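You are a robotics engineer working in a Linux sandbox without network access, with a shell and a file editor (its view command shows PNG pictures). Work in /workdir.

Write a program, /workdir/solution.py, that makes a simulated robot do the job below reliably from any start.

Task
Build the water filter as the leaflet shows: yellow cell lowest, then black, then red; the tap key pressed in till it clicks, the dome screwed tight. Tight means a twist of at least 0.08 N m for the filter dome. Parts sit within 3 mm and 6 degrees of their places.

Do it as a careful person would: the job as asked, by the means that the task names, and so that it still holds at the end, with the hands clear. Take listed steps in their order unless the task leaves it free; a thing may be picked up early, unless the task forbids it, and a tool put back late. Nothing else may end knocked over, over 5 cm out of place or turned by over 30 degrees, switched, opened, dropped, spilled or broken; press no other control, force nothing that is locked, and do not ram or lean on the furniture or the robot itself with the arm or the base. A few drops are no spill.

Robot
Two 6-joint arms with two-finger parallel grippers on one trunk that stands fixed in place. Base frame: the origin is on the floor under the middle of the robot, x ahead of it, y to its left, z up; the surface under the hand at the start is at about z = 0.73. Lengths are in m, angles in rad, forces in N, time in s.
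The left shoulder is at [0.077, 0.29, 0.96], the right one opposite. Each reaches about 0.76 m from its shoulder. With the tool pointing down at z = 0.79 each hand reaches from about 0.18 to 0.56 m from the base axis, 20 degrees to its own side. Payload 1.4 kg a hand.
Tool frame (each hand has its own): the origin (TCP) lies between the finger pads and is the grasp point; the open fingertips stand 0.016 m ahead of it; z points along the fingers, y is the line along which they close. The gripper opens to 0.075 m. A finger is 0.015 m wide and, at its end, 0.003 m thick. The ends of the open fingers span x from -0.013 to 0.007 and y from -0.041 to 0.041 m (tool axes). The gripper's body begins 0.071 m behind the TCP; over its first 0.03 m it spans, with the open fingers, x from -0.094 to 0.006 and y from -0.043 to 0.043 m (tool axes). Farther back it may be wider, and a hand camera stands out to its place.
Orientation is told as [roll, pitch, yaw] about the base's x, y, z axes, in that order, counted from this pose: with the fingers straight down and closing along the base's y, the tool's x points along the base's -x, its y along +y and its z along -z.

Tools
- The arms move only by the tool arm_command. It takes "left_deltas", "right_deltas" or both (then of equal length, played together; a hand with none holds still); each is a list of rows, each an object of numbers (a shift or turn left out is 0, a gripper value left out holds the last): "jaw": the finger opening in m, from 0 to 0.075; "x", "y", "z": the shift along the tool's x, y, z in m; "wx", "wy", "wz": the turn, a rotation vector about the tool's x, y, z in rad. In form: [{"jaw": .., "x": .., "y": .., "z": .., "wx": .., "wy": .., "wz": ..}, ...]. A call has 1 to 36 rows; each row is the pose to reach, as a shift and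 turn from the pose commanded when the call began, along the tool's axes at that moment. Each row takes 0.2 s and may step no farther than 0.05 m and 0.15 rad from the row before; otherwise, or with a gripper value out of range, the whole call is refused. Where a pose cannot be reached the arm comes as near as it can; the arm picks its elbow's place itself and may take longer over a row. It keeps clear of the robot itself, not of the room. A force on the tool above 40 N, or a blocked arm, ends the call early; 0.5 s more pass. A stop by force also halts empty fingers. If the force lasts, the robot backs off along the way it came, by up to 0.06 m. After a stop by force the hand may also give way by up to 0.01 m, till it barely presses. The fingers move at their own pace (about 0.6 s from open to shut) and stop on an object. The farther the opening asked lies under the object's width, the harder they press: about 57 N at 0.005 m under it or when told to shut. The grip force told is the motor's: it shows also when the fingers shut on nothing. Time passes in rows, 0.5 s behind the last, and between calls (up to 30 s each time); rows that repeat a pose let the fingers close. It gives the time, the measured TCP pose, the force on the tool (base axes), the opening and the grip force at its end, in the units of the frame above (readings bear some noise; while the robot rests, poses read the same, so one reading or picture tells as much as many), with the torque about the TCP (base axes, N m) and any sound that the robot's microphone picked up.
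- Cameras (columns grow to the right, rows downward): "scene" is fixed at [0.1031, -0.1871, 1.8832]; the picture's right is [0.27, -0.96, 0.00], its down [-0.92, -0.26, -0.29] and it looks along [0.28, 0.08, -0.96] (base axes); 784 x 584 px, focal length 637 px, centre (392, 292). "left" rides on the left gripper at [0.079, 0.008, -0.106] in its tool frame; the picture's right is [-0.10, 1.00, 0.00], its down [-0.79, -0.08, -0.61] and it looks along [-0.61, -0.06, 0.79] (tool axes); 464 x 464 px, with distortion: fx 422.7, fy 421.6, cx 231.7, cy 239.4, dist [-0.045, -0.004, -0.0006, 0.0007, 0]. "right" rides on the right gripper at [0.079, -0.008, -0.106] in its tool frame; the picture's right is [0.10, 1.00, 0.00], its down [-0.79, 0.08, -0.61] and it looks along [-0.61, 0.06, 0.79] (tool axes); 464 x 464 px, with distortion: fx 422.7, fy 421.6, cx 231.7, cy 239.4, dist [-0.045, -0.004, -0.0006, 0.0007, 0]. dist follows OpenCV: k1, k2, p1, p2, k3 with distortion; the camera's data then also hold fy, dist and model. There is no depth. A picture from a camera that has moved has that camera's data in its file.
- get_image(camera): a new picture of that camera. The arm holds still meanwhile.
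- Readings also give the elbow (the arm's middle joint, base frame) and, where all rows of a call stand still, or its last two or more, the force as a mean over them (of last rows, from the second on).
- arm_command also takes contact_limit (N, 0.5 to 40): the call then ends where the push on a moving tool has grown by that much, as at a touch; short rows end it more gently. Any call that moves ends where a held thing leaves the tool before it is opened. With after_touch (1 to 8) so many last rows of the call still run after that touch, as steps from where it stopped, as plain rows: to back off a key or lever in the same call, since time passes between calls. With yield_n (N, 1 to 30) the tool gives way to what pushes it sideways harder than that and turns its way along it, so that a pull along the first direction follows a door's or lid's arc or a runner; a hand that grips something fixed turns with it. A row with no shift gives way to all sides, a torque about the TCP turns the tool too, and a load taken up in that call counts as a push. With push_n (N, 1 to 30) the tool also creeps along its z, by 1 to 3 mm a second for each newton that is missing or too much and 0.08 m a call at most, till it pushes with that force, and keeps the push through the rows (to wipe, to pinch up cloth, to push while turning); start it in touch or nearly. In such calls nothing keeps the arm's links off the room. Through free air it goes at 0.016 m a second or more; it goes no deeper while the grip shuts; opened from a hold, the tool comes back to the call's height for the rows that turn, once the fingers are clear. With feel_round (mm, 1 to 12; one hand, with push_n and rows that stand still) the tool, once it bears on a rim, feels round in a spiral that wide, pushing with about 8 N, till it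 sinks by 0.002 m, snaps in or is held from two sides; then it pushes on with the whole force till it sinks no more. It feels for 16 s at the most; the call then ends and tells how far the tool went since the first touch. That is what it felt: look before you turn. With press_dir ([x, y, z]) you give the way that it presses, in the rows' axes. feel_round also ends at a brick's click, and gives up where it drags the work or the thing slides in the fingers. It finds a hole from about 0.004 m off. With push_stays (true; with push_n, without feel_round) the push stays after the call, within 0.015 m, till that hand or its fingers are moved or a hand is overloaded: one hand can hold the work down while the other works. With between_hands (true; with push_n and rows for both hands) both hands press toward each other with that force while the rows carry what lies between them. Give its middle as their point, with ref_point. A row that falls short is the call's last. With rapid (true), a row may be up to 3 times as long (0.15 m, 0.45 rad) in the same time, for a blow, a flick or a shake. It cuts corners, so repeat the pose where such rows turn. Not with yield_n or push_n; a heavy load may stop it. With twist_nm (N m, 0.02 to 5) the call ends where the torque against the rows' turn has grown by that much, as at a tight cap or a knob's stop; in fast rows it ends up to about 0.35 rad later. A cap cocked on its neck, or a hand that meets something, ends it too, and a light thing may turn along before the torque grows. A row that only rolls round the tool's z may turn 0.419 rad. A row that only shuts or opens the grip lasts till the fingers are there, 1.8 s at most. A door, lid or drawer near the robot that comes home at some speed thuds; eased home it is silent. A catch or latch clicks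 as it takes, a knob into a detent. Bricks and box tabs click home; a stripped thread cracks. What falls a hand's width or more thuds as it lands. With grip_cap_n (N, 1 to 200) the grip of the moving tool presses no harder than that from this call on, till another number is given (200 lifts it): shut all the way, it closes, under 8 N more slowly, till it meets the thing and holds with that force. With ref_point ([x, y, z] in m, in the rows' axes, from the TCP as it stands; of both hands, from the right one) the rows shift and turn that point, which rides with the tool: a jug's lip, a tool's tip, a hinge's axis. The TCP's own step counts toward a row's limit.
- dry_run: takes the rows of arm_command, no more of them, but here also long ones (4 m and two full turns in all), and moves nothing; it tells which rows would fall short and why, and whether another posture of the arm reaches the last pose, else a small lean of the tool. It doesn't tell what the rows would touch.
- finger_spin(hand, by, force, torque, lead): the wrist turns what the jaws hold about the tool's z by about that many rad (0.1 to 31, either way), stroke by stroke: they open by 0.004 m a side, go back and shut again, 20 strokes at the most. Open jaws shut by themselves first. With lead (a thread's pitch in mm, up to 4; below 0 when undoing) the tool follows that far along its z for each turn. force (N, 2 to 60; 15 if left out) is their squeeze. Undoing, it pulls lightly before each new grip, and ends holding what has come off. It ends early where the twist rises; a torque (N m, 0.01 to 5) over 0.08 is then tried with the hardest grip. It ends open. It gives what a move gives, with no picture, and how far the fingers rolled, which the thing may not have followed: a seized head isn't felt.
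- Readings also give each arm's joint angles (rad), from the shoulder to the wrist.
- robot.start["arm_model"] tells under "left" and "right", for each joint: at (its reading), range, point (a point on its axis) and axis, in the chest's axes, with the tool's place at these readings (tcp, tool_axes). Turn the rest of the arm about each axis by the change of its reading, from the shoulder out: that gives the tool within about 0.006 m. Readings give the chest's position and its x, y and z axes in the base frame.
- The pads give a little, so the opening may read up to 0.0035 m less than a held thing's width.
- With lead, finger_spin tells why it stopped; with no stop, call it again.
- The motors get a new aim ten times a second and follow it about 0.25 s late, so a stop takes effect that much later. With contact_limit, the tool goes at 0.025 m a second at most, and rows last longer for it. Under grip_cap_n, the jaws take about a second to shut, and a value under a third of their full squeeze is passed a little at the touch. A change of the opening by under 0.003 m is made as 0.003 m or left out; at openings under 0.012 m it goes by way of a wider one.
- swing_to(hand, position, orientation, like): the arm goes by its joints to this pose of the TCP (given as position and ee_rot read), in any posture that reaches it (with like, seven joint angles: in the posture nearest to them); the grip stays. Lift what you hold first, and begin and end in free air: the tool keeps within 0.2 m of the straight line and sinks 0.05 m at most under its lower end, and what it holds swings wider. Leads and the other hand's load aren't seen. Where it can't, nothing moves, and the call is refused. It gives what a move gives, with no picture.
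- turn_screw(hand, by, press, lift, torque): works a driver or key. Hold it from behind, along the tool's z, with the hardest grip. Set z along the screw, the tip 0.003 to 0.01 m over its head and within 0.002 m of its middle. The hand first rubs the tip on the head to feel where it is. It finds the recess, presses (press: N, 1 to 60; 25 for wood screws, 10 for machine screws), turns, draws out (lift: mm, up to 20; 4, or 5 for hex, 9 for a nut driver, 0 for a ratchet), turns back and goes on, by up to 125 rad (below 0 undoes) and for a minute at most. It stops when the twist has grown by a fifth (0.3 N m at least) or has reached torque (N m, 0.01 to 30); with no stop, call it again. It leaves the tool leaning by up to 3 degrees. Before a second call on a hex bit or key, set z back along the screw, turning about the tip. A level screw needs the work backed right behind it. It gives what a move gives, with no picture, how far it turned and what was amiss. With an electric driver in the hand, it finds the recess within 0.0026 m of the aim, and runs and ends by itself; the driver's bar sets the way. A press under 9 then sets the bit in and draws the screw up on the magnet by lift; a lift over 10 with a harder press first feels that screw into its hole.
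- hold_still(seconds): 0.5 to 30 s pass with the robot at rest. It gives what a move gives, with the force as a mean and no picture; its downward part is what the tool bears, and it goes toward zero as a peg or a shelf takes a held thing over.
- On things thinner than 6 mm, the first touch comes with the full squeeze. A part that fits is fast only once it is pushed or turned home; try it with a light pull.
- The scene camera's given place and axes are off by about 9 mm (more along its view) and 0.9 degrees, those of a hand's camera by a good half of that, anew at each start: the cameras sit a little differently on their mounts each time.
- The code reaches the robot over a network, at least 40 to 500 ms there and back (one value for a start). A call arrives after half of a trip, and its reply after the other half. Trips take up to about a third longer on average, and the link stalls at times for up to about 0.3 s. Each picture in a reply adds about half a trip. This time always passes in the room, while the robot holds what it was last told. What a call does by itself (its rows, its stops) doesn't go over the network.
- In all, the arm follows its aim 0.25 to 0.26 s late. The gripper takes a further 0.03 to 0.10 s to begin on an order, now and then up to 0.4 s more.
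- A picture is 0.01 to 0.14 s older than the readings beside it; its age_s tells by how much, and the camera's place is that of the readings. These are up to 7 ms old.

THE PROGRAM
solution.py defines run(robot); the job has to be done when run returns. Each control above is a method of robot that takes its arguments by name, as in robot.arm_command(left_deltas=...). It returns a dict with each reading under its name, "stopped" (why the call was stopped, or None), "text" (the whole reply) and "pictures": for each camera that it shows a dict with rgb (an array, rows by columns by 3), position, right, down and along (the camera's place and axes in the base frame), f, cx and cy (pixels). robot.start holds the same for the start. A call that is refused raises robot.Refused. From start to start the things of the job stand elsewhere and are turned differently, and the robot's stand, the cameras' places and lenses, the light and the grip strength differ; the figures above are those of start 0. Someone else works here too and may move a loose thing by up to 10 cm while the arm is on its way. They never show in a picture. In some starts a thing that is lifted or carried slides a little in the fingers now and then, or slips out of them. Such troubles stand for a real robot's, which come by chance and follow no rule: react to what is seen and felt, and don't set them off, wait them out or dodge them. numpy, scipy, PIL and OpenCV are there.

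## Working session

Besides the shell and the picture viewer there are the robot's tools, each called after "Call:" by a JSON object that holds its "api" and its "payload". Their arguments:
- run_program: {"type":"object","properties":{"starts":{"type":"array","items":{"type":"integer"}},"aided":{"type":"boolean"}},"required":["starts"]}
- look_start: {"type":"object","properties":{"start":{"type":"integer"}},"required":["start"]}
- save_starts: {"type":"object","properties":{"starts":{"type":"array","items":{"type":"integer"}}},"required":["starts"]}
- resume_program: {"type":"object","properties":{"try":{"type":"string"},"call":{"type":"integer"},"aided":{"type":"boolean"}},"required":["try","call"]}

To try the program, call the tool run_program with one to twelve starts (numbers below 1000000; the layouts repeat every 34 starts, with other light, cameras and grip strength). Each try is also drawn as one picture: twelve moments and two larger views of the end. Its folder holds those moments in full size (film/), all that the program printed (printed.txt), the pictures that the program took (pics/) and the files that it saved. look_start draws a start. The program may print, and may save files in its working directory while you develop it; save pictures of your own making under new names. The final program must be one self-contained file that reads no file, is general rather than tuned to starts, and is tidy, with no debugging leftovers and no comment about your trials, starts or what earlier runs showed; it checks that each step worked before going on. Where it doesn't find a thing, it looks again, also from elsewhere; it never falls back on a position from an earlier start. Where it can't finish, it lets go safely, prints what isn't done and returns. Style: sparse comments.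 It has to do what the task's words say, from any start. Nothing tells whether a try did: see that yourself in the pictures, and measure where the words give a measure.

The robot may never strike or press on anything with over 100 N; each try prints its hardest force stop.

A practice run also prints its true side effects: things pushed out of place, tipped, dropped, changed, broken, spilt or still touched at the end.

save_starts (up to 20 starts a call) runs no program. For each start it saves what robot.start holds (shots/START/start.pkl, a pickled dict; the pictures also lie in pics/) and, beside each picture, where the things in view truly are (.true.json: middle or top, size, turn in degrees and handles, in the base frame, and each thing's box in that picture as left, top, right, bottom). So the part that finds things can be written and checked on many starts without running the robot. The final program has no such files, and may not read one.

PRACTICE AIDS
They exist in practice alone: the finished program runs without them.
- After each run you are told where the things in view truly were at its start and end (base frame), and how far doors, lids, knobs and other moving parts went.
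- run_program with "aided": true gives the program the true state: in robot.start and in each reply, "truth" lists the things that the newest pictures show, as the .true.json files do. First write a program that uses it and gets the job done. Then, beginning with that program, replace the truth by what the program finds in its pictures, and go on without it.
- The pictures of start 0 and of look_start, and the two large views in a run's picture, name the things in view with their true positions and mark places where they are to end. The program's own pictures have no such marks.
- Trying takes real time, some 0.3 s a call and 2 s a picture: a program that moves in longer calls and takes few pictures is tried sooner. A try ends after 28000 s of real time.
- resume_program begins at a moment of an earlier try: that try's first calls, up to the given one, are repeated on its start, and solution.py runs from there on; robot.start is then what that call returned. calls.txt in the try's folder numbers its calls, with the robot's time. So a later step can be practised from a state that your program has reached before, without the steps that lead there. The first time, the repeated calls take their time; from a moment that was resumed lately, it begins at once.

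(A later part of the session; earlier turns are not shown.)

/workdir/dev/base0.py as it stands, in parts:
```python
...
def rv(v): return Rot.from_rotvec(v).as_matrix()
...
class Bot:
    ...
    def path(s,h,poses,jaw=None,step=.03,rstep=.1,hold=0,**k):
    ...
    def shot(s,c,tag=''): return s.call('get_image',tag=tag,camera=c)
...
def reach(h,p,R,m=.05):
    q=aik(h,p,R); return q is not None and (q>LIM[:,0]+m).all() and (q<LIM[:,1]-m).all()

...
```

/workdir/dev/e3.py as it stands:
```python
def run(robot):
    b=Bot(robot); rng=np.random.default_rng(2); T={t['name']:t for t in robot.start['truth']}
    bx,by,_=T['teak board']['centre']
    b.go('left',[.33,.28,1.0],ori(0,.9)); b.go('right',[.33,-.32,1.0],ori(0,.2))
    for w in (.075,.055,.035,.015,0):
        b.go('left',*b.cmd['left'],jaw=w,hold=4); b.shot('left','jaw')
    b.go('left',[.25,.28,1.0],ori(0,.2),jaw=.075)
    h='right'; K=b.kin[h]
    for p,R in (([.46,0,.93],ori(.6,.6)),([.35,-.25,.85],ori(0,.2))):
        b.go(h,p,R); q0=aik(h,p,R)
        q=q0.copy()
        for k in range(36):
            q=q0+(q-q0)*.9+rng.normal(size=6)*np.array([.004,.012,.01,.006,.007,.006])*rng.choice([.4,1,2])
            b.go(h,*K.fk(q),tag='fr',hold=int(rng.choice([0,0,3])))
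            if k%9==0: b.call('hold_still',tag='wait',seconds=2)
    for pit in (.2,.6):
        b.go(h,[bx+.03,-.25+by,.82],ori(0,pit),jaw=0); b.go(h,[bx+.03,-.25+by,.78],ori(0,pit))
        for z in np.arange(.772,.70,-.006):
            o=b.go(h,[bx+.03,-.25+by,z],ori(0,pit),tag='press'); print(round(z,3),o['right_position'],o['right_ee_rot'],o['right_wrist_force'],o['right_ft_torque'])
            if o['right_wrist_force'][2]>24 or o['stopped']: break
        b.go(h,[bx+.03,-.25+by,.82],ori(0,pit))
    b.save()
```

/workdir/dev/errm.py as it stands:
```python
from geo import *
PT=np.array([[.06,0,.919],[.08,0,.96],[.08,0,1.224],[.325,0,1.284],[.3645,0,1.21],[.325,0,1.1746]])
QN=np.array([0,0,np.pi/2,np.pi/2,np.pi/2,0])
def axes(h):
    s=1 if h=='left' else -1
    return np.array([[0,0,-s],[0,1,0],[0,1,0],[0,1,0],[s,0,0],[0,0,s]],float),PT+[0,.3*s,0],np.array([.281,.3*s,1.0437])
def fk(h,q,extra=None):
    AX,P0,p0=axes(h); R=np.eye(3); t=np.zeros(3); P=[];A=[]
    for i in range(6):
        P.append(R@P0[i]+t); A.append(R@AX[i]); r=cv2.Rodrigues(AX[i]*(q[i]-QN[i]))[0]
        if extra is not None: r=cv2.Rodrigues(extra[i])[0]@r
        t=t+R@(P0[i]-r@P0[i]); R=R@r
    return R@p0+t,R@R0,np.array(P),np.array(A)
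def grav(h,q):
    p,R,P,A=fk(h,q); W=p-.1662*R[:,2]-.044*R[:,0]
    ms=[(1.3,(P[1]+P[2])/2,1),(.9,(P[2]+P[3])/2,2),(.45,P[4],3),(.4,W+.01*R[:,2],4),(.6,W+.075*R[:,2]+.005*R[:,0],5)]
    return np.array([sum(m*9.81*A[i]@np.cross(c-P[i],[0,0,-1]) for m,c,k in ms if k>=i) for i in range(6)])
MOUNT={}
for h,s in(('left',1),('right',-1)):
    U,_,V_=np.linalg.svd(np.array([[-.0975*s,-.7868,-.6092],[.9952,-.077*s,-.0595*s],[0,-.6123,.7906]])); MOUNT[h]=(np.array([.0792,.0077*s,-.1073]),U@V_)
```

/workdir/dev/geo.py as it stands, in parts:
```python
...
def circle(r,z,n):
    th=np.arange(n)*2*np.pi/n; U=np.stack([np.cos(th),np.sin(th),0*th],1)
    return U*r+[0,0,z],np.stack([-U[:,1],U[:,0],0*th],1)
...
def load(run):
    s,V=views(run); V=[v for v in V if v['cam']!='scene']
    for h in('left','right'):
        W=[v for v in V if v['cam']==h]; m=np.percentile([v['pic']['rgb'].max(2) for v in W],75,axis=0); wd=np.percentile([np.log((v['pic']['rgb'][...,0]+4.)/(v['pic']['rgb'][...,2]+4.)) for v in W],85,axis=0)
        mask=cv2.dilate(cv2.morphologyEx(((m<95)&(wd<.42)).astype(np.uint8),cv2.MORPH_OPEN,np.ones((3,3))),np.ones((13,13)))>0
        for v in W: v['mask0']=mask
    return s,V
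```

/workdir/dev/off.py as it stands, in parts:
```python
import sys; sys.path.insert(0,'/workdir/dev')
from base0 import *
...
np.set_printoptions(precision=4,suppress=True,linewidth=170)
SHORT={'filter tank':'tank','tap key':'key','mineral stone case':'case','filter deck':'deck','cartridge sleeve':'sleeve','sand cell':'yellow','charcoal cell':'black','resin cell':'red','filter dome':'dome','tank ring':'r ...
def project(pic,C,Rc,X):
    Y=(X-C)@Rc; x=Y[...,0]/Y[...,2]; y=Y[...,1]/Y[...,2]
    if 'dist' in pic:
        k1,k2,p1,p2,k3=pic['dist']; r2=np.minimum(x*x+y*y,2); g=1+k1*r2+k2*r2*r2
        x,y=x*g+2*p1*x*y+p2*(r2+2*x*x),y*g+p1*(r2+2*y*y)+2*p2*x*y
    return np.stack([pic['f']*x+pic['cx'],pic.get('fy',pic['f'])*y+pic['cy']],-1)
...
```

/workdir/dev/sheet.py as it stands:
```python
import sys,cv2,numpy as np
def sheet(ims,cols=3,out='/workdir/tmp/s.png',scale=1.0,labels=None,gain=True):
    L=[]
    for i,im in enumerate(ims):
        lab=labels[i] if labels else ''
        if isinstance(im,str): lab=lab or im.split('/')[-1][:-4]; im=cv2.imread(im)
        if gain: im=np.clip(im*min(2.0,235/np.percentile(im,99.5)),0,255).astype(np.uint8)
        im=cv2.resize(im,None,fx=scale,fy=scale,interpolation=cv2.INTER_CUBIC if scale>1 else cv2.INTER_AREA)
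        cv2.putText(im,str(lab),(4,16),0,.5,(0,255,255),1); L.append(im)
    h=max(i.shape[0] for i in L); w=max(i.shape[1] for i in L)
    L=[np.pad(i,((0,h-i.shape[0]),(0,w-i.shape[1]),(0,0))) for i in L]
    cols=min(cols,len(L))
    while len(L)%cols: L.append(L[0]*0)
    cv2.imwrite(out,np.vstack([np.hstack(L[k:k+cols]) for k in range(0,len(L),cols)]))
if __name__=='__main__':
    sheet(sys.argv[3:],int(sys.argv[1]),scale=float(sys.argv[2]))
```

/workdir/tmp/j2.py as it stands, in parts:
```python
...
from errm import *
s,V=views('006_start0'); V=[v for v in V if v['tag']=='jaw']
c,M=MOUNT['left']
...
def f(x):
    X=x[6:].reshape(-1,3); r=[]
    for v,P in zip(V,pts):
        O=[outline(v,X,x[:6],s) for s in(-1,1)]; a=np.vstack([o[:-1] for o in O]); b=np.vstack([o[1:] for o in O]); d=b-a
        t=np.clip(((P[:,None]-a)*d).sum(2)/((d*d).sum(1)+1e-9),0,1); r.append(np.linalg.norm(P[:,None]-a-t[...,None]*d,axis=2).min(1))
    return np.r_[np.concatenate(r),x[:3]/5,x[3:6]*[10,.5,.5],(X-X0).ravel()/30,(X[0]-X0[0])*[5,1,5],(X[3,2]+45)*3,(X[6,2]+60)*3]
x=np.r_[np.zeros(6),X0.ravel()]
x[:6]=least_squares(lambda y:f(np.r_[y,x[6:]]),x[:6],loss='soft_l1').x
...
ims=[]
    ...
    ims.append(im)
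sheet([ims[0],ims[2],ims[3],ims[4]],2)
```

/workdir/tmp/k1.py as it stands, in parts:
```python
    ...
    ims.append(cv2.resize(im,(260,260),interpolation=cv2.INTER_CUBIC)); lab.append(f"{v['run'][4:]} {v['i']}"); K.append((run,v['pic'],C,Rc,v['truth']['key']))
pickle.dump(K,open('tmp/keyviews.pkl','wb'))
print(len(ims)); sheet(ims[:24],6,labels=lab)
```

View /workdir/tmp/s.png

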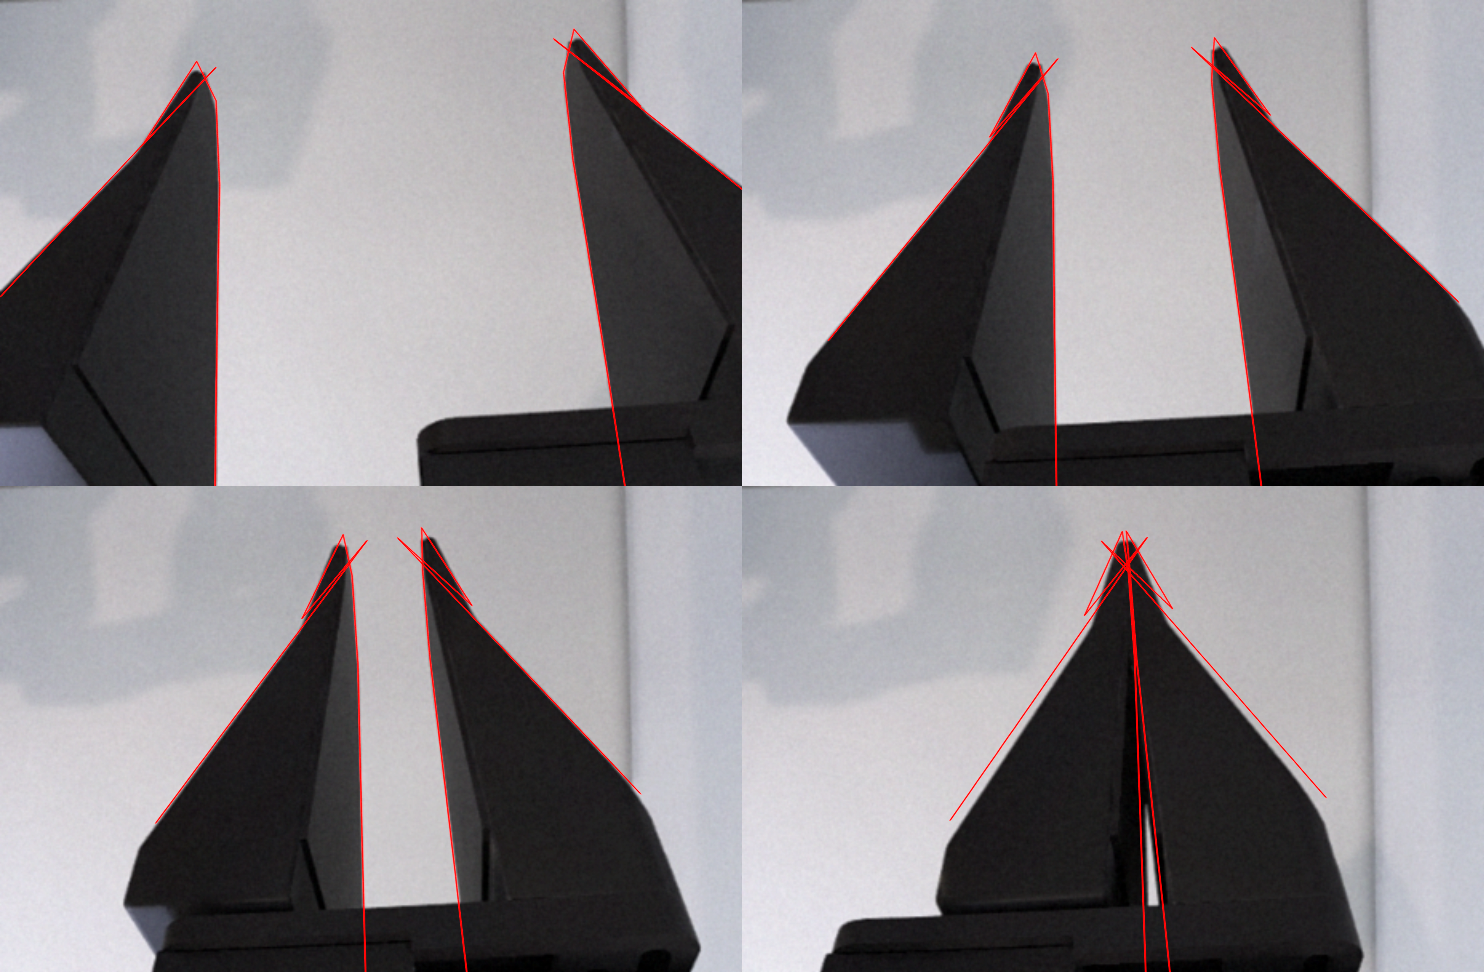

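```bash
cd /workdir; rm -f tmp/s.png; python - <<'E'
s=open('tmp/j2.py').read()
s=s.replace("if v['tag']=='jaw']","if v['tag']=='jaw'][:4]").replace("sheet([ims[0],ims[2],ims[3],ims[4]],2)","sheet(ims[::3],2)")
i=s.index("x=np.r_[np.zeros(6)"); j=s.index("ims=[]")
s=s[:i]+'''
K=[(0,-1,[(128,206),(157,203),(187,201),(217,198)]),(0,1,[(354,187),(324,188),(293,192),(263,194)]),(1,-1,[(118,205),(147,202),(176,201),(207,198)]),(1,1,[(363,184),(334,187),(303,189),(272,192)]),
(2,-1,[(82,258),(117,255),(150,255),(186,251)]),(2,1,[(404,231),(369,234),(332,237),(296,240)]),(3,-1,[None,None,(41,386),(87,385)]),(3,1,[None,None,(454,352),(404,358)]),
(4,-1,[(135,230),(163,227),(192,227),(220,222)]),(4,1,[(352,210),(323,213),(294,216),None]),(5,-1,[(136,268),(164,268),(194,270),(223,270)]),(5,1,[(358,260),(328,262),(298,264),(268,266)]),(6,-1,[(134,440),None,(196,430),(226,425)]),(6,1,[(382,413),(350,415),(319,417),(287,419)])]
def g(x):
    X=x[6:].reshape(-1,3); C=c+M@x[:3]*1e-3; Rc=M@rv(x[3:6]*1e-3); r=[]
    for k,s_,U in K:
        for v,u in zip(V,U):
            if u: r.append((project(v['pic'],C,Rc,X[k]*[1,s_,1]*1e-3+[0,s_*v['w']/2,0])-u)*[1,1 if k<2 else .15])
    return np.r_[np.concatenate(r),x[3:6]*[10,.1,.1],(X[0]-X0[0])*[5,1,5],(X-X0).ravel()/300]
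x=least_squares(g,np.r_[np.zeros(6),X0.ravel()]).x; print(x[:6],x[6:].reshape(-1,3).round(1),np.abs(g(x)).max())
X0=x[6:].reshape(-1,3).copy()
o=least_squares(lambda x:np.r_[np.sqrt(np.log1p(f(x)[:-32]**2)),g(x)],x,max_nfev=60); print(o.x[:6],o.x[6:].reshape(-1,3).round(1),np.percentile(f(o.x)[:-32],[50,90,99]))
'''+s[j:]
open('tmp/j2.py','w').write(s)
E
OMP_NUM_THREADS=1 python tmp/j2.py | tail -14
```

```text
[-1.4945  1.7853  6.1803 -0.     -6.9794  0.9309] [[  0.    0.2  16. ]
 [  0.7   3.4  15.7]
 [  0.6   8.  -11. ]
 [  2.1  24.5 -53. ]
 [-10.1   0.2  15.8]
 [-20.3   0.2   3.5]
 [-54.3   2.2 -34. ]] 1.6628724042972804
[-3.0188  1.9597  6.912   0.      3.5654  1.5336] [[  0.    0.1  16. ]
 [  0.7   2.9  15.6]
 [  0.6   7.7 -11.3]
 [  1.4  24.3 -53.1]
 [-10.6   0.2  16.3]
 [-21.3   0.1   3.8]
 [-54.4   2.2 -33.4]] [0.1469 0.3437 1.1422]
```

```bash
cd /workdir
cat > dev/p1.py <<'E'
"""Builds the water filter from its loose parts with two arms, guided by the cameras.

The arms' readings are off by millimetres and degrees, so the program calibrates both arms
against the parts it sees, and measures each held part and its seat again before joining them.
Lengths are in metres and poses are 4x4 matrices; the tables of shapes are in millimetres.
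"""
import itertools
import math

import cv2
import numpy as np
from scipy.spatial.transform import Rotation

MM = 1e-3
X, Y, Z = np.eye(3)
BOARD, TABLE = 0.742, 0.730
FINGERS_DOWN = np.diag([-1.0, 1.0, -1.0])
WIDE = 0.075


class Failed(Exception):
    """A step did not work."""


# ---------------------------------------------------------------- poses

def norm(v):
    return np.linalg.norm(v, axis=-1)


def unit(v):
    return v / (norm(v)[..., None] + 1e-12)


def skew(v):
    return np.array([[0, -v[2], v[1]], [v[2], 0, -v[0]], [-v[1], v[0], 0]])


def turn(w):
    return cv2.Rodrigues(np.asarray(w, float))[0]


def turn_of(R):
    return Rotation.from_matrix(R).as_rotvec()


def turn_onto(a, b):
    """The least turn that takes the direction a to the direction b."""
    axis = np.cross(a, b)
    return turn(unit(axis if norm(axis) > 1e-9 else np.cross(a, X + 0.3 * Y)) * math.atan2(norm(axis), a @ b))


def pose(p=(0, 0, 0), R=np.eye(3)):
    T = np.eye(4)
    T[:3, :3], T[:3, 3] = R, p
    return T


def inverse(T):
    return pose(-T[:3, :3].T @ T[:3, 3], T[:3, :3].T)


def apply(T, points):
    return points @ T[:3, :3].T + T[:3, 3]


def shifted(T, shift):
    return pose(T[:3, 3] + shift, T[:3, :3])


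def nudged(T, d):
    return pose(T[:3, 3] + d[:3], turn(d[3:]) @ T[:3, :3])


def gap(A, B):
    """The shift and turn that take pose B to pose A."""
    return np.r_[A[:3, 3] - B[:3, 3], turn_of(A[:3, :3] @ B[:3, :3].T)]


def lever(r):
    """Carries a small shift and turn over to a point that lies r farther on."""
    L = np.eye(6)
    L[:3, 3:] = -skew(r)
    return L


def both(R):
    return np.kron(np.eye(2), R)


def aim(yaw, pitch):
    """A tool orientation with the fingers leaning by pitch from straight down towards yaw."""
    return turn(Z * yaw) @ turn(-Y * pitch) @ FINGERS_DOWN


def tilt_of(T):
    return math.acos(np.clip(T[2, 2], -1, 1))


# ---------------------------------------------------------------- the arm as it truly is

class Linkage:
    """One arm's kinematics, with the errors between its readings and its true pose."""

    NEUTRAL = np.array([0, 0, math.pi / 2, math.pi / 2, math.pi / 2, 0])
    LOW = np.array([-2.58, -1.53, 0.33, -1.53, 0.04, -2.05])
    HIGH = np.array([3.0, 2.05, 3.05, 1.53, 3.1, 2.05])
    FLEX = np.array([0, 0.8, 0.1, 8.9, 19.8, 0]) * 1e-3
    LASH = np.array([-2.3, -0.3, 0, -0.1, -0.9, -0.5]) * 1e-3
    # joint offsets, shift and tilt of the shoulder, shift and turn of the camera, extra flex
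    USUAL = np.r_[-4, -2, 0, -10, -15, 0, 0, 0, 0, 0, -12, 0, np.zeros(12)] * 1e-3
    SPREAD = np.r_[7, 13, 10, 38, 24, 30, 8, 4, 4, 4, 8, 3, 4.5, 4.5, 4.5, 8, 8, 8,
                   0.01, 0.3, 0.3, 2, 4, 0.01] * 1e-3

    def __init__(self, side):
        self.side = side
        s = self.sign = 1 if side == "left" else -1
        self.axes = np.array([-s * Z, Y, Y, Y, s * X, s * Z])
        self.pivots = np.array([[0.06, 0, 0.919], [0.08, 0, 0.96], [0.08, 0, 1.224], [0.325, 0, 1.284],
                                [0.3645, 0, 1.21], [0.325, 0, 1.1746]]) + 0.3 * s * Y
        self.rest = pose([0.281, 0.3 * s, 1.0437], FINGERS_DOWN)
        self.twists = np.zeros((6, 4, 4))
        for twist, axis, pivot in zip(self.twists, self.axes, self.pivots):
            twist[:3, :3], twist[:3, 3] = skew(axis), -np.cross(axis, pivot)
        self.camera_rest = pose([0.0792, 0.0077 * s, -0.1073],
                                turn(Z * s * 0.0977) @ turn(-Y * 0.659) @ turn(Z * math.pi / 2))
        self.errors = self.USUAL.copy()

    def links(self, q):
        angle = (q - self.NEUTRAL)[..., None, None]
        T = np.eye(4) + np.sin(angle) * self.twists + (1 - np.cos(angle)) * (self.twists @ self.twists)
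        for i in range(1, 6):
            T[..., i, :, :] = T[..., i - 1, :, :] @ T[..., i, :, :]
        return T

    def joint_lines(self, links):
        R = links[..., :3, :3]
        return (R @ self.pivots[..., None])[..., 0] + links[..., :3, 3], (R @ self.axes[..., None])[..., 0]

    def nominal(self, q):
        return self.links(q)[..., 5, :, :] @ self.rest

    def weight(self, q):
        """The torques that the links' weight puts on the joints."""
        links = self.links(q)
        P, A = self.joint_lines(links)
        hand = apply(links[5] @ self.rest, np.array([[-0.044, 0, -0.1562], [-0.039, 0, -0.0912]]))
        centres = np.vstack([(P[1] + P[2]) / 2, (P[2] + P[3]) / 2, P[4], hand])
        borne = np.triu(np.ones((6, 6)))[:, 1:] * [1.3, 0.9, 0.45, 0.4, 0.6] * 9.81
        moment = borne @ centres - borne.sum(1)[:, None] * P
        return A[:, 1] * moment[:, 0] - A[:, 0] * moment[:, 1]

    def slip(self, weight, way):
        return self.errors[:6] + (self.FLEX + self.errors[18:]) * weight + self.LASH * way

    def shoulder(self):
        R = turn(self.errors[9:12])
        return pose(self.errors[6:9] + self.pivots[0] - R @ self.pivots[0], R)

    def mount(self):
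        return nudged(self.camera_rest, self.errors[12:18])

    def tool(self, q, way=0):
        return self.shoulder() @ self.nominal(q + self.slip(self.weight(q), way))

    def camera(self, q, way, weight):
        """The camera's true pose and how each of the errors moves it."""
        links = self.shoulder() @ self.links(q + self.slip(weight, way))
        P, A = self.joint_lines(links)
        tool = links[5] @ self.rest
        T = tool @ self.mount()
        joints = np.vstack([np.cross(A, T[:3, 3] - P).T, A.T])
        return T, np.hstack([joints, lever(T[:3, 3] - P[0]), both(tool[:3, :3]), joints * weight])

    def solve_nominal(self, T):
        x, z = T[:3, 0], T[:3, 2]
        wrist = T[:3, 3] - 0.1662 * z - 0.044 * x - [0.06, 0.3 * self.sign, 0.96]
        azimuth = math.atan2(wrist[1], wrist[0])
        c, s = math.cos(azimuth), math.sin(azimuth)
        lean = math.atan2(c * z[0] + s * z[1], -z[2])
        out = math.hypot(wrist[0], wrist[1]) - 0.02 - 0.074 * math.sin(lean)
        up = wrist[2] + 0.074 * math.cos(lean)
        upper, fore = 0.264, math.hypot(0.245, 0.06)
        bend = (out * out + up * up - upper * upper - fore * fore) / (2 * upper * fore)
        if abs(bend) >= 1:
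            return None
        bend = math.acos(bend)
        q2 = math.atan2(out, up) - math.atan2(fore * math.sin(bend), upper + fore * math.cos(bend))
        q3 = bend + math.atan2(0.06, 0.245)
        q5 = math.pi / 2 + self.sign * math.asin(np.clip(c * z[1] - s * z[0], -1, 1))
        ahead = np.array([c * math.cos(lean), s * math.cos(lean), math.sin(lean)])
        q6 = math.atan2(ahead @ T[:3, 1], -ahead @ x) * self.sign
        return np.array([-self.sign * azimuth, q2, q3, math.pi - lean - q2 - q3, q5, q6])

    def solve(self, T, margin=0.03):
        """The readings at which the tool truly has the pose T, or None if it is out of reach."""
        q = self.solve_nominal(inverse(self.shoulder()) @ T)
        if q is None:
            return None
        q = q - self.slip(self.weight(q - self.errors[:6]), 0)
        return q if self.leeway(q) > margin else None

    def leeway(self, q):
        return min((q - self.LOW).min(), (self.HIGH - q).min())

E
cat > tmp/t1.py <<'E'
import sys; sys.path.insert(0,'dev')
import errm, numpy as np
from p1 import *
np.set_printoptions(precision=4,suppress=True)
for h in('left','right'):
    L=Linkage(h); print(np.abs(L.camera_rest[:3,:3]-errm.MOUNT[h][1]).max())
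    for _ in range(3):
        q=np.array([.2,.4,1.4,.8,1.4,.3])+np.random.randn(6)*.3
        p,R,_,_=errm.fk(h,q); print(np.abs(L.nominal(q)-pose(p,R)).max(),np.abs(L.weight(q)-errm.grav(h,q)).max(),L.solve_nominal(L.nominal(q))-q,L.solve(L.tool(q))-q)
E
python tmp/t1.py
```

```text
0.00012934368776999772
3.3306690738754696e-16 8.881784197001252e-15 [ 0.      0.0002  0.0001 -0.0003  0.     -0.9825] [ 0.      0.0001  0.0001 -0.0001  0.0005 -0.9825]
2.220446049250313e-16 2.6645352591003757e-15 [-0.      0.0002  0.0001 -0.0004  0.      0.1529] [-0.      0.0002  0.0001 -0.0003 -0.0001  0.1528]
2.220446049250313e-16 4.6629367034256575e-15 [ 0.0001  0.0002  0.     -0.0002  0.0001  0.4084] [ 0.0001  0.0002  0.     -0.0001 -0.0001  0.4084]
0.00012934368777008098
2.220446049250313e-16 6.217248937900877e-15 [ 0.0002 -0.0001  0.0003 -0.0007  0.0001  0.4564] [ 0.0002 -0.0001  0.0003 -0.0006 -0.      0.4564]
2.220446049250313e-16 2.4424906541753444e-15 [ 0.0001  0.0003 -0.0001 -0.0001  0.0001  0.4181] [ 0.0001  0.0002 -0.0001 -0.     -0.      0.4181]
1.6653345369377348e-16 7.105427357601002e-15 [ 0.0001  0.0002  0.0001 -0.0003  0.     -0.4125] [ 0.0001  0.0001  0.0001 -0.0002  0.0003 -0.4125]
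```

```bash
cd /workdir; sed -i 's/math.atan2(ahead @ T\[:3, 1\], -ahead @ x)/math.atan2(-ahead @ T[:3, 1], -ahead @ x)/; s/0.1662 \* z/0.1663 * z/' dev/p1.py; python tmp/t1.py | tail -2
cat > dev/p2.py <<'E'

# ---------------------------------------------------------------- shapes

COLOURS = ("white", "glass", "blue", "yellow", "red", "black")


class Shape:
    """A part as upright tubes (colour, inner and outer radius, bottom, top, x, y) and its visible edges.

    rims are circles (radius, height, x), sides are cones (radius and height of both ends, x)
    whose outline shows, and lines are chains of corners.
    """

    def __init__(self, tubes, rims=(), sides=(), lines=()):
        def table(rows, width):
            return np.array([list(row) + [0] * (width - len(row)) for row in rows], float).reshape(-1, width) * MM

        self.colours = np.array([COLOURS.index(tube[0]) for tube in tubes], int)
        self.tubes = table([tube[1:] for tube in tubes], 6)
        self.opaque = self.tubes[self.colours != COLOURS.index("glass")]
        self.rims, self.sides = table(rims, 3), table(sides, 5)
        self.lines = [(a, b) for chain in lines for a, b in itertools.pairwise(np.array(chain) * MM)]
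        ring = np.exp(1j * np.arange(16) * math.pi / 8)
        self.hull = np.array([[x + r * c.real, y + r * c.imag, z] for _, r, low, high, x, y in self.tubes
                              for z in (low, high) for c in ring]).reshape(-1, 3)
        self.height = self.tubes[:, 3].max(initial=0)
        self.radius = norm(self.hull[:, :2]).max(initial=0)
        self.middle = Z * self.height / 2
        self.round = not self.lines and not self.tubes[:, 4:].any()

    def edges(self, eye, spacing):
        """Points on the edges seen from eye, and the edges' directions there."""
        points, ways = [], []

        def line(a, b):
            n = int(np.clip(norm(np.cross(b - a, unit(a - eye))) / spacing, 1, 30))
            points.append(a + (b - a) * (np.arange(n)[:, None] + 0.5) / n)
            ways.append(np.tile(unit(b - a), (n, 1)))

        for r, z, x in self.rims:
            n = int(np.clip(2 * math.pi * r / spacing, 12, 110))
            c = np.exp(2j * math.pi * np.arange(n) / n)
            points.append(np.c_[x + r * c.real, r * c.imag, np.full(n, z)])
            ways.append(np.c_[-c.imag, c.real, np.zeros(n)])
        for r0, z0, r1, z1, x in self.sides:
            level = complex(eye[0] - x, eye[1])
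            cos = (r0 + (r1 - r0) * (eye[2] - z0) / (z1 - z0)) / (abs(level) + 1e-9)
            for sign in (-1, 1) if abs(cos) < 0.97 else ():
                c = level / abs(level) * complex(cos, sign * math.sqrt(1 - cos * cos))
                line(np.array([x + r0 * c.real, r0 * c.imag, z0]), np.array([x + r1 * c.real, r1 * c.imag, z1]))
        for a, b in self.lines:
            line(a, b)
        return np.vstack(points), np.vstack(ways)

    def distance(self, points):
        inner, outer, low, high, x, y = self.tubes.T
        r = np.hypot(points[..., :1] - x, points[..., 1:2] - y)
        across = np.maximum(r - outer, np.where(inner > 0, inner - r, -1))
        along = np.maximum(points[..., 2:] - high, low - points[..., 2:])
        return np.where((across > 0) & (along > 0), np.hypot(across, along), np.maximum(across, along)).min(-1)


def entries(tubes, eye, rays, shrink=0.0):
    """At which multiple of each ray it first enters each tube; infinite for a miss."""
    inner, outer, low, high, x, y = tubes.T
    dx, dy, dz = rays.T[..., None] + 1e-12
    flat = dx * dx + dy * dy
    nearest = ((x - eye[0]) * dx + (y - eye[1]) * dy) / flat
    passing = (x - eye[0]) ** 2 + (y - eye[1]) ** 2 - nearest * nearest * flat
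    within = np.sqrt(np.maximum((outer - shrink) ** 2 - passing, 0) / flat)
    hollow = np.sqrt(np.maximum(np.where(inner > 0, inner + shrink, 0) ** 2 - passing, 0) / flat)
    a, b = (low + shrink - eye[2]) / dz, (high - shrink - eye[2]) / dz
    first = np.maximum(np.maximum(np.minimum(a, b), nearest - within), 0)
    first = np.where(abs(first - nearest) < hollow, nearest + hollow, first)
    return np.where(first < np.minimum(np.maximum(a, b), nearest + within), first, np.inf)


def cell(colour):
    return Shape([(colour, 0, 16.5, 0, 20)], [(16.4, 18.7), (16.4, 1.3)], [(16.4, 2, 16.4, 18)])


def paddle(x):
    half = [(11.7, 20.5), (14.8, 35.5), (14.2, 38.4), (11.5, 39.8)]
    return [(x, -y, z) for y, z in half] + [(x, y, z) for y, z in half[::-1]]


TAP = np.array([-0.1, 0, 0.0575])
SHAPES = {
    "tank": Shape(
        [("white", 0, 74, 0, 18), ("white", 0, 70, 18, 22), ("glass", 66.5, 70, 22, 125),
         ("white", 7.05, 12.1, 36, 57.5, -100), ("white", 0, 7, 36, 50, -82), ("white", 0, 7, 36, 50, -73)],
        [(74.2, 0.5), (74.2, 18), (70, 22), (28.5, 25), (70, 125), (66.5, 124.6),
         (7.05, 57.4, -100), (12.1, 57, -100), (12.1, 36.3, -100)],
        [(70, 25, 70, 122), (12.1, 38, 12.1, 55, -100)]),
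    "key": Shape(
        [("blue", 0, 6.6, 0, 16), ("blue", 0, 10.5, 16, 20), ("blue", 0, 4, 30, 39, 0, -10.8),
         ("blue", 0, 4, 30, 39, 0, 10.8)] + [("blue", 0, 4, 20, 40, 0, y) for y in (-8, -4, 0, 4, 8)],
        [(6.4, 0.3), (10.5, 16.2), (10.5, 19.8)], [(6.6, 1, 6.6, 15)], [paddle(-3.8), paddle(3.8)]),
    "case": Shape(
        [("white", 0, 27.3, 0, 21), ("white", 0, 7, 21, 47)],
        [(27.3, 20.7), (27.3, 1.2), (7, 46)], [(7, 23, 7, 44), (27.3, 3, 27.3, 19)]),
    "deck": Shape(
        [("white", 21, 66, 0, 8), ("white", 21, 75.2, 8, 12.8), ("white", 71.1, 75.2, 8, 20.5),
         ("white", 21, 25, 8, 26.5)],
        [(75.2, 20.7), (71.1, 19), (75.2, 8), (71.2, 12.8), (25, 12.9), (21, 26.1), (25, 26.4)]),
    "sleeve": Shape(
        [("white", 17.3, 24.6, 52.4, 65), ("glass", 17.3, 20.6, 0, 52.4)],
        [(24.6, 64.9), (24.6, 52.4), (17.3, 63.5), (20.8, 2.7)], [(20.6, 4, 20.6, 50), (24.6, 54, 24.6, 64)]),
    "yellow": cell("yellow"),
    "black": cell("black"),
    "red": cell("red"),
    "dome": Shape(
        [("blue", 0, 29, 0, 20.7), ("white", 0, 29, 20.7, 38), ("white", 0, 26.6, 38, 46),
         ("white", 0, 20, 46, 54), ("white", 0, 10, 54, 58)],
        [(29, 0.3), (29, 20.7)],
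        [(29, 2, 29, 36), (29, 37, 28.1, 42), (28.1, 42, 26.6, 46), (26.6, 46, 23.8, 50.4), (23.8, 50.4, 20, 54),
         (20, 54, 15.3, 56.3), (15.3, 56.3, 10, 57.8)]),
    "ring": Shape(
        [("glass", 66.5, 70, 0, 68), ("blue", 66.5, 70.2, 68, 77.7), ("glass", 66.5, 70, 77.7, 85)],
        [(70, 1), (69.8, 85), (70.2, 68), (70.2, 77.7)], [(70, 2, 70, 65)]),
    "lid": Shape(
        [("white", 0, 66, 0, 8), ("white", 0, 73.5, 8, 12), ("blue", 0, 10.5, 12, 26), ("blue", 0, 12.5, 26, 38.5)],
        [(73.5, 11.5), (12.9, 35.5)], [(10, 14, 12.9, 34)]),
}
FINGER_OUTLINE = np.array([(-48.9, 2.2, -33.4), (-15.8, 0.1, 3.8), (-5.1, 0.2, 16.3), (5.5, 0.1, 16),
                           (6.2, 2.9, 15.6), (6.1, 7.7, -11.3), (6.9, 24.3, -53)])


def on_fingers(corners, opening):
    """Corners of one finger, in millimetres from its pad, on both fingers in the tool's frame."""
    return [(np.array(corners) + Y * opening / MM / 2) * [1, side, 1] for side in (-1, 1)]


# ---------------------------------------------------------------- pictures

def ramp(value, nothing, full):
    return np.clip((value - nothing) / (full - nothing), 0, 1)


def sample(image, pixels):
    pixels = pixels.astype(np.float32)
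    return cv2.remap(image, pixels[..., 0], pixels[..., 1], cv2.INTER_LINEAR)


class Match:
    """Where a shape was found in a picture, how well it fits, and what that says about its pose."""

    def __init__(self, T, edges=0.0, colour=0.0, shown=0.0, evidence=None, doubt=None):
        self.pose, self.edges, self.colour, self.shown = T, edges, colour, shown
        self.evidence, self.doubt = evidence, doubt
        self.quality = (edges + colour) / 2


class Shot:
    """A picture prepared for finding shapes in it, taken by a camera with the pose self.camera."""

    PAD, BINS = 170, 8

    def __init__(self, picture, camera):
        self.camera = camera
        self.focal = np.array([picture["f"], picture.get("fy", picture["f"])])
        self.centre = np.array([picture["cx"], picture["cy"]])
        self.dist = picture.get("dist", np.zeros(5))
        rgb = cv2.GaussianBlur(picture["rgb"].astype(np.float32), (0, 0), 0.8)
        self.size = np.array(rgb.shape[1::-1])
        self.masked = np.zeros(rgb.shape[:2], np.uint8)
        self.screens = []
        light = cv2.GaussianBlur(rgb.mean(2), (0, 0), 2)[..., None] + 12
        mixed = rgb @ np.array([[0.33, 0.33, 0.33], [0.9, 0, -0.9], [-0.45, 0.9, -0.45]], np.float32).T
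        self.slope = [cv2.Sobel(mixed, -1, 1 - i, i) / 8 / light for i in (0, 1)]
        r, g, b = np.moveaxis(np.log(cv2.GaussianBlur(rgb, (0, 0), 0.6) + 3), 2, 0)
        warm, level = r - b, g - np.percentile(g, 80)
        plain = ramp(warm, -0.65, -0.4) * ramp(r - g, 0.6, 0.4)
        self.colours = np.array([
            plain * ramp(warm - 0.15 * level, 0.42, 0.22) * ramp(level, -1.0, -0.6),
            plain * ramp(warm, 0.4, 0.15) * ramp(level, -1.3, -0.9),
            ramp(warm, -0.3, -0.6),
            ramp(g - b, 0.42, 0.65) * ramp(r - g, 0.5, 0.35),
            ramp(r - g, 0.45, 0.7),
            plain * ramp(warm, 0.55, 0.25) * ramp(level, -0.35, -0.75)])
        self.cache = {}

    def pixels(self, points):
        local = (points - self.camera[:3, 3]) @ self.camera[:3, :3]
        x, y = np.moveaxis(local[..., :2] / np.maximum(local[..., 2:], 0.005), -1, 0)
        k1, k2, p1, p2 = self.dist[:4]
        r2 = np.minimum(x * x + y * y, 2)
        radial = 1 + k1 * r2 + k2 * r2 * r2
        bent = [x * radial + 2 * p1 * x * y + p2 * (r2 + 2 * x * x), y * radial + p1 * (r2 + 2 * y * y) + 2 * p2 * x * y]
        return np.stack(bent, -1) * self.focal + self.centre

    def depth(self, points):
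        return (points - self.camera[:3, 3]) @ self.camera[:3, 2]

    def in_picture(self, pixels, border=3):
        return ((pixels > border) & (pixels < self.size - 1 - border)).all(-1)

    def unmasked(self, pixels):
        ok = self.in_picture(pixels)
        ok[ok] = self.masked[pixels[ok, 1].astype(int), pixels[ok, 0].astype(int)] == 0
        return ok

    def mask(self, points, margin):
        outline = cv2.convexHull(np.clip(self.pixels(points), -3000, 3000).astype(np.int32))
        cv2.fillConvexPoly(self.masked, outline, 1)
        cv2.polylines(self.masked, [outline], True, 1, 2 * margin)
        self.cache.clear()

    def unscreened(self, points, own):
        """Which points no other part hides."""
        ok, eye = self.depth(points) > 0.02, self.camera[:3, 3]
        for shape, T in self.screens:
            if shape is not own:
                local = (eye - T[:3, 3]) @ T[:3, :3]
                ok &= entries(shape.opaque, local, (points - eye) @ T[:3, :3], 0.3 * MM).min(1) > 1
        return ok

    def outline(self, shape, T):
        """The shape's edge points that should show, with their pixels and the edges' normals."""
        eye = (self.camera[:3, 3] - T[:3, 3]) @ T[:3, :3]
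        spacing = norm(eye - shape.middle) / self.focal[0] * (3 if self.focal[0] > 500 else 5)
        points, ways = shape.edges(eye, spacing)
        free = entries(shape.opaque, eye, points - eye, 0.7 * MM).min(1, initial=np.inf) > 1
        points, ways = apply(T, points[free]), ways[free] @ T[:3, :3].T
        pixels = self.pixels(points)
        along = unit(self.pixels(points + 1e-4 * ways) - pixels)
        return points, pixels, np.c_[-along[:, 1], along[:, 0]], self.unscreened(points, shape)

    def patches(self, shape, T):
        """Pixels on and just around the shape, the colour to look at there, and its weight for or against."""
        eye = (self.camera[:3, 3] - T[:3, 3]) @ T[:3, :3]
        ahead = unit(shape.middle - eye)
        across = turn_onto(Z, ahead)[:, :2]
        flat = ((shape.hull - eye) @ across) / np.maximum((shape.hull - eye) @ ahead, 0.02)[:, None]
        low, high, n = flat.min(0), flat.max(0), 22
        grid = np.stack(np.meshgrid(*np.linspace(low - 0.12 * (high - low), high + 0.12 * (high - low), n).T), -1)
        rays = ahead + grid.reshape(-1, 2) @ across.T
        hits = entries(shape.tubes, eye, rays) + (shape.colours == COLOURS.index("glass"))
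        hit = np.isfinite(hits.min(1))
        colour = np.where(hit, shape.colours[hits.argmin(1)], -1)
        pixels, colours, weights = [], [], []
        reach = np.where(hit, hits.min(1) % 1, norm(shape.middle - eye))
        points = apply(T, eye + rays * reach[:, None])
        at, ok = self.pixels(points), self.unscreened(points, shape)
        for c in np.unique(colour[hit]):
            inside = colour == c
            near = cv2.dilate(inside.reshape(n, n).astype(np.uint8), np.ones((5, 5))).ravel() > 0
            around = near & ~hit if c < 2 else near & ~inside
            for chosen, weight in ((inside, 1.0), (around, -0.5 if c < 2 else -1.0)):
                pixels.append(at[chosen & ok])
                colours.append(np.full((chosen & ok).sum(), c))
                weights.append(np.full((chosen & ok).sum(), weight * (0.5 if c == 1 else 1) / max(chosen.sum(), 4)))
        weights = np.concatenate(weights)
        return np.vstack(pixels), np.concatenate(colours), weights / (abs(weights).sum() + 1e-9)

    def maps(self, slack):
        """For each edge direction and colour, how much speaks for it within slack pixels."""
        if slack not in self.cache:
            gx, gy = self.slope
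            xx, yy, xy = (gx * gx).sum(2), (gy * gy).sum(2), (gx * gy).sum(2)
            strength, angle = np.sqrt(xx + yy), np.arctan2(2 * xy, xx - yy)
            kernel = cv2.getStructuringElement(cv2.MORPH_ELLIPSE, (2 * slack - 1,) * 2)
            edges = np.array([
                cv2.GaussianBlur(cv2.dilate(ramp(strength * ramp(np.cos(angle - 2 * math.pi * i / self.BINS), 0.2, 0.85),
                                                 0.012, 0.05), kernel), (0, 0), 0.5 * slack)
                for i in range(self.BINS)])
            edges = edges - 0.5 * np.roll(edges, self.BINS // 2, 0) - 0.25
            colours = [cv2.GaussianBlur(c, (0, 0), 0.6 * slack) - 0.5 for c in self.colours]
            stack = np.concatenate([edges, colours]) * (self.masked == 0)
            self.cache[slack] = np.pad(stack.astype(np.float32), [(0, 0)] + [(self.PAD, self.PAD)] * 2)
        return self.cache[slack]

    def slide(self, shape, T, reach, slack):
        """The best shift of the shape's image within reach pixels, and its score."""
        _, pixels, normals, ok = self.outline(shape, T)
        bins = np.round(np.arctan2(normals[ok, 1], normals[ok, 0]) * self.BINS / math.pi).astype(int) % self.BINS
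        pixels, weights = pixels[ok], np.full(len(bins), 1 / len(ok))
        if len(shape.tubes):
            at, colours, votes = self.patches(shape, T)
            pixels, bins, weights = np.vstack([pixels, at]), np.r_[bins, colours + self.BINS], np.r_[weights, votes]
        step = max(1, round(0.7 * slack))
        reach = math.ceil(min(reach, 76) / step) * step
        shifts = np.arange(-reach, reach + 1, step)
        maps, total = self.maps(slack), np.zeros((len(shifts),) * 2, np.float32)
        ok = self.in_picture(pixels, -80)
        for (u, v), c, w in zip(np.round(pixels[ok]).astype(int) + self.PAD, bins[ok], weights[ok].astype(np.float32)):
            total += w * maps[c, v - reach:v + reach + 1:step, u - reach:u + reach + 1:step]
        row, column = np.unravel_index(total.argmax(), total.shape)
        return np.array([shifts[column], shifts[row]]), total[row, column]

    def sensitivity(self, points, normals, origin):
        """How far each point's image moves along its normal for a small shift and turn about origin."""
        local = (points - self.camera[:3, 3]) @ self.camera[:3, :3]
        g = np.c_[normals, -(normals * local[:, :2]).sum(1) / local[:, 2]] * self.focal[0] / local[:, 2:]
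        g = g @ self.camera[:3, :3].T
        return np.c_[g, np.cross(points - origin, g)]

    def image_doubt(self, shape, T, doubt):
        J = self.sensitivity(np.tile(apply(T, shape.middle), (2, 1)), np.eye(2), T[:3, 3])
        return J, J @ doubt @ J.T + 0.01 * np.eye(2)

    def moved_by(self, shape, T, shift, doubt):
        """The likeliest pose at which the shape's image lies shifted by so many pixels."""
        goal = self.pixels(apply(T, shape.middle)) + shift
        for _ in range(3):
            J, spread = self.image_doubt(shape, T, doubt)
            T = nudged(T, doubt @ J.T @ np.linalg.solve(spread, goal - self.pixels(apply(T, shape.middle))))
        return T

    def nearest_edges(self, pixels, normals, reach):
        """For each point, how far along its normal the likeliest edge lies, and how distinct it is."""
        offsets = np.arange(-reach - 1, reach + 1.1, 0.5)
        gx, gy = (sample(s, pixels[:, None] + offsets[:, None] * normals[:, None]) for s in self.slope)
        nx, ny = normals.T[..., None, None]
        edge = np.maximum(norm(gx * nx + gy * ny) - norm(gx * ny - gy * nx), 0)
        peaks = (edge[:, 1:-1] >= edge[:, :-2]) & (edge[:, 1:-1] > edge[:, 2:])
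        appeal = peaks * np.sqrt(edge[:, 1:-1]) * np.exp(-0.7 * (offsets[1:-1] / reach) ** 2)
        i, j = np.arange(len(pixels)), appeal.argmax(1) + 1
        a, b, c = edge[i, j - 1], edge[i, j], edge[i, j + 1]
        fine = np.clip(0.25 * (a - c) / (a - 2 * b + c - 1e-9), -0.25, 0.25)
        return offsets[j] + fine, ramp(b, 0.008, 0.04) * (appeal.max(1) > 0)

    def polish(self, shape, T, expected, doubt, reaches=(3, 2, 2)):
        """Fits the shape's edges, beginning at the pose T."""
        prior = np.linalg.inv(doubt + 1e-10 * np.eye(6))
        for reach in reaches:
            points, pixels, normals, ok = self.outline(shape, T)
            ok &= self.unmasked(pixels)
            if ok.sum() < 10:
                return Match(T)
            miss, distinct = self.nearest_edges(pixels[ok], normals[ok], reach)
            J = self.sensitivity(points[ok], normals[ok], T[:3, 3])
            step, astray = np.zeros(6), gap(T, expected)
            for scale in (reach, reach / 2, reach / 3, max(reach / 4, 0.5)):
                w = distinct / (1 + ((miss - J @ step) / scale) ** 2) * min(6, 300 / ok.sum())
                H = J.T @ (J * w[:, None])
                step = np.linalg.solve(H + prior, J.T @ (w * miss) - prior @ astray)
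            T, miss = nudged(T, step), miss - J @ step
        edges = colour = (distinct * ramp(abs(miss), 1.8, 0.8)).mean()
        if len(shape.tubes):
            at, colours, votes = self.patches(shape, T)
            seen = self.unmasked(at)
            found = self.colours[colours[seen], at[seen, 1].round().astype(int), at[seen, 0].round().astype(int)]
            colour = votes[seen] @ found / (votes[seen].clip(0).sum() + 1e-3)
        evidence = np.linalg.qr(np.c_[J, -miss] * np.sqrt(w)[:, None], mode="r")[:6]
        return Match(T, edges, colour, ok.mean(), evidence, np.linalg.inv(H + prior))

    def find(self, shape, guesses, doubt, keep=3):
        """The best fit of the shape near any of the guessed poses, each as uncertain as doubt."""
        tried = []
        for T in guesses:
            middle = apply(T, shape.middle)
            if self.depth(middle) < 0.05:
                continue
            size = max(shape.radius, 0.01) * self.focal[0] / self.depth(middle)
            reach = 3 * math.sqrt(np.linalg.eigvalsh(self.image_doubt(shape, T, doubt)[1])[1]) + 2
            if not self.in_picture(self.pixels(middle), -min(reach + size / 2, 110)):
                continue
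            slack = 1 if size < 25 or self.focal[0] > 500 or reach < 6 else 2 if size < 50 or reach < 15 else 4
            shift, score = self.slide(shape, T, reach, slack)
            tried.append((score, slack, T, self.moved_by(shape, T, shift, doubt)))
        matches = [Match(None)]
        for _, slack, expected, T in sorted(tried, key=lambda t: -t[0])[:keep]:
            T = self.moved_by(shape, T, self.slide(shape, T, 3 * slack, slack)[0], doubt)
            matches.append(self.polish(shape, T, expected, doubt, (2 * slack + 1, slack + 2, 3, 2, 2)))
        return max(matches, key=lambda m: m.quality * min(1, 0.4 + m.shown))

E
cat > dev/lib.py <<'E'
import sys,os,pickle,json,glob,time
os.environ['OMP_NUM_THREADS']='1'; os.environ['OPENBLAS_NUM_THREADS']='1'
sys.path.insert(0,'/workdir/dev')
for _f in sorted(glob.glob('/workdir/dev/p[0-9].py')): exec(compile(open(_f).read(),_f,'exec'))
from sheet import sheet
np.set_printoptions(precision=4,suppress=True,linewidth=170); cv2.setNumThreads(1)
SHORT={'filter tank':'tank','tap key':'key','mineral stone case':'case','filter deck':'deck','cartridge sleeve':'sleeve','sand cell':'yellow','charcoal cell':'black','resin cell':'red','filter dome':'dome','tank ring':'ring','tank lid':'lid','teak board':'board'}
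def camof(pic):
    U,_,V=np.linalg.svd(np.stack([pic['right'],pic['down'],pic['along']],1)); return pose(pic['position'],U@V)
def draw(shot,rgb,items,scale=1):
    im=np.clip(rgb[:,:,::-1]*min(2.,235/np.percentile(rgb,99.5)),0,255).astype(np.uint8); im=cv2.resize(im,None,fx=scale,fy=scale,interpolation=cv2.INTER_CUBIC)
    for k in cv2.findContours(cv2.resize(shot.masked,im.shape[1::-1]),cv2.RETR_LIST,cv2.CHAIN_APPROX_SIMPLE)[0]: cv2.polylines(im,[k],True,(160,0,160))
    for shape,T,txt in items:
        if T is None: continue
        _,u,_,ok=shot.outline(shape,T)
        for p in u[ok&shot.in_picture(u)]: cv2.circle(im,tuple((((p+.5)*scale-.5)*8).astype(int).tolist()),5,(0,255,0),-1,cv2.LINE_AA,3)
        c=shot.pixels(T[:3,3])*scale
        if abs(c).max()<3000: cv2.putText(im,txt,tuple(c.astype(int).tolist()),0,.4,(0,255,255),1)
    return im
E
cat > tmp/k2.py <<'E'
exec(open('dev/lib.py').read())
K=pickle.load(open('tmp/keyviews.pkl','rb')); ims=[]; S=SHAPES['key']; out=[]
def lying(c,yaw):
    R=turn(Z*yaw)@turn(Y*np.radians(108)); T=pose([0,0,0],R); T=shifted(T,np.r_[c[:2],0]-apply(T,S.middle)); return shifted(T,Z*(BOARD-apply(T,S.hull)[:,2].min()))
for run,pic,C,Rc,t in K:
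    sh=Shot(pic,pose(C,Rc)); t0=time.time()
    m=sh.find(S,[lying(t['centre'],a) for a in np.arange(24)*np.pi/12],np.diag(np.array([.004,.004,.001,.03,.03,.15])**2))
    print(run,round(m.edges,2),round(m.colour,2),(apply(m.pose,S.middle)-t['centre'])*1e3,np.degrees([tilt_of(m.pose),math.atan2(m.pose[1,2],m.pose[0,2]),m.pose[2,1]]).round(1),t['yaw'],round(time.time()-t0,2))
    im=draw(sh,pic['rgb'],[(S,m.pose,'')],2); x,y=(sh.pixels(apply(m.pose,S.middle))*2).astype(int); ims.append(np.pad(im,((150,150),(150,150),(0,0)))[y:y+300,x:x+300]); out.append((run,pic,sh.camera,m.pose))
sheet(ims,5,gain=False); pickle.dump(out,open('tmp/keyfit.pkl','wb'))
E
rm -f tmp/s.png; python tmp/k2.py
```

```text
2.220446049250313e-16 1.5543122344752192e-15 [-0.  0.  0. -0.  0. -0.] [ 0.     -0.      0.      0.0001 -0.      0.    ]
2.220446049250313e-16 1.7763568394002505e-15 [ 0. -0.  0. -0.  0.  0.] [ 0.     -0.      0.      0.0001  0.     -0.    ]
005_start0 0.59 0.91 [-4.5138  1.3672  0.8936] [ 108.7 -100.3    1.3] -9.0 0.31
005_start0 0.75 0.84 [-0.8277  0.6542  0.2281] [108.6 -99.2   2.3] -9.0 0.28
005_start0 0.67 0.88 [-4.9931  0.5898  1.4979] [108.  -98.8  -0.3] -9.0 0.26
005_start0 0.43 0.85 [-10.7859   5.6954   2.2062] [ 105.5 -100.6    3.7] -9.0 0.22
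005_start21 0.68 0.84 [ 0.4602 -0.9744  1.2519] [108.3   5.9   0.7] 97.0 0.25
005_start21 0.69 0.9 [ 0.1299 -0.3865  1.2466] [107.8   7.1   3.1] 97.0 0.25
005_start21 0.73 0.83 [-7.1212  5.4618  1.6676] [107.7  11.9   0. ] 97.0 0.22
005_start21 0.61 0.92 [-0.2169  1.7753  0.8857] [107.7   6.9  -1.9] 97.0 0.23
005_start21 0.77 0.87 [ 0.8059 -1.0101  3.7594] [108.5   9.6   1.3] 97.0 0.23
005_start21 0.22 0.64 [  0.6313 -18.0361  -2.0397] [109.5   1.7   0.1] 97.0 0.29
005_start7 0.72 0.91 [ 0.4456 -0.8731  0.9167] [107.7 157.7  -1.9] -114.0 0.24
005_start7 0.76 0.91 [ 0.2768 -0.3291  0.1356] [107.4 157.   -1.9] -114.0 0.25
005_start7 0.72 0.9 [ 0.07   -0.5562  0.5134] [107.8 157.2  -1.7] -114.0 0.23
005_start7 0.72 0.92 [ 0.3491 -0.8185  0.6381] [108.3 157.6  -1.2] -114.0 0.23
005_start7 0.62 0.88 [-0.1331 -0.0838  0.9264] [107.4 155.8  -0.9] -114.0 0.2/workdir/dev/p2.py:242: RuntimeWarning: invalid value encountered in remainder
  reach = np.where(hit, hits.min(1) % 1, norm(shape.middle - eye))
```

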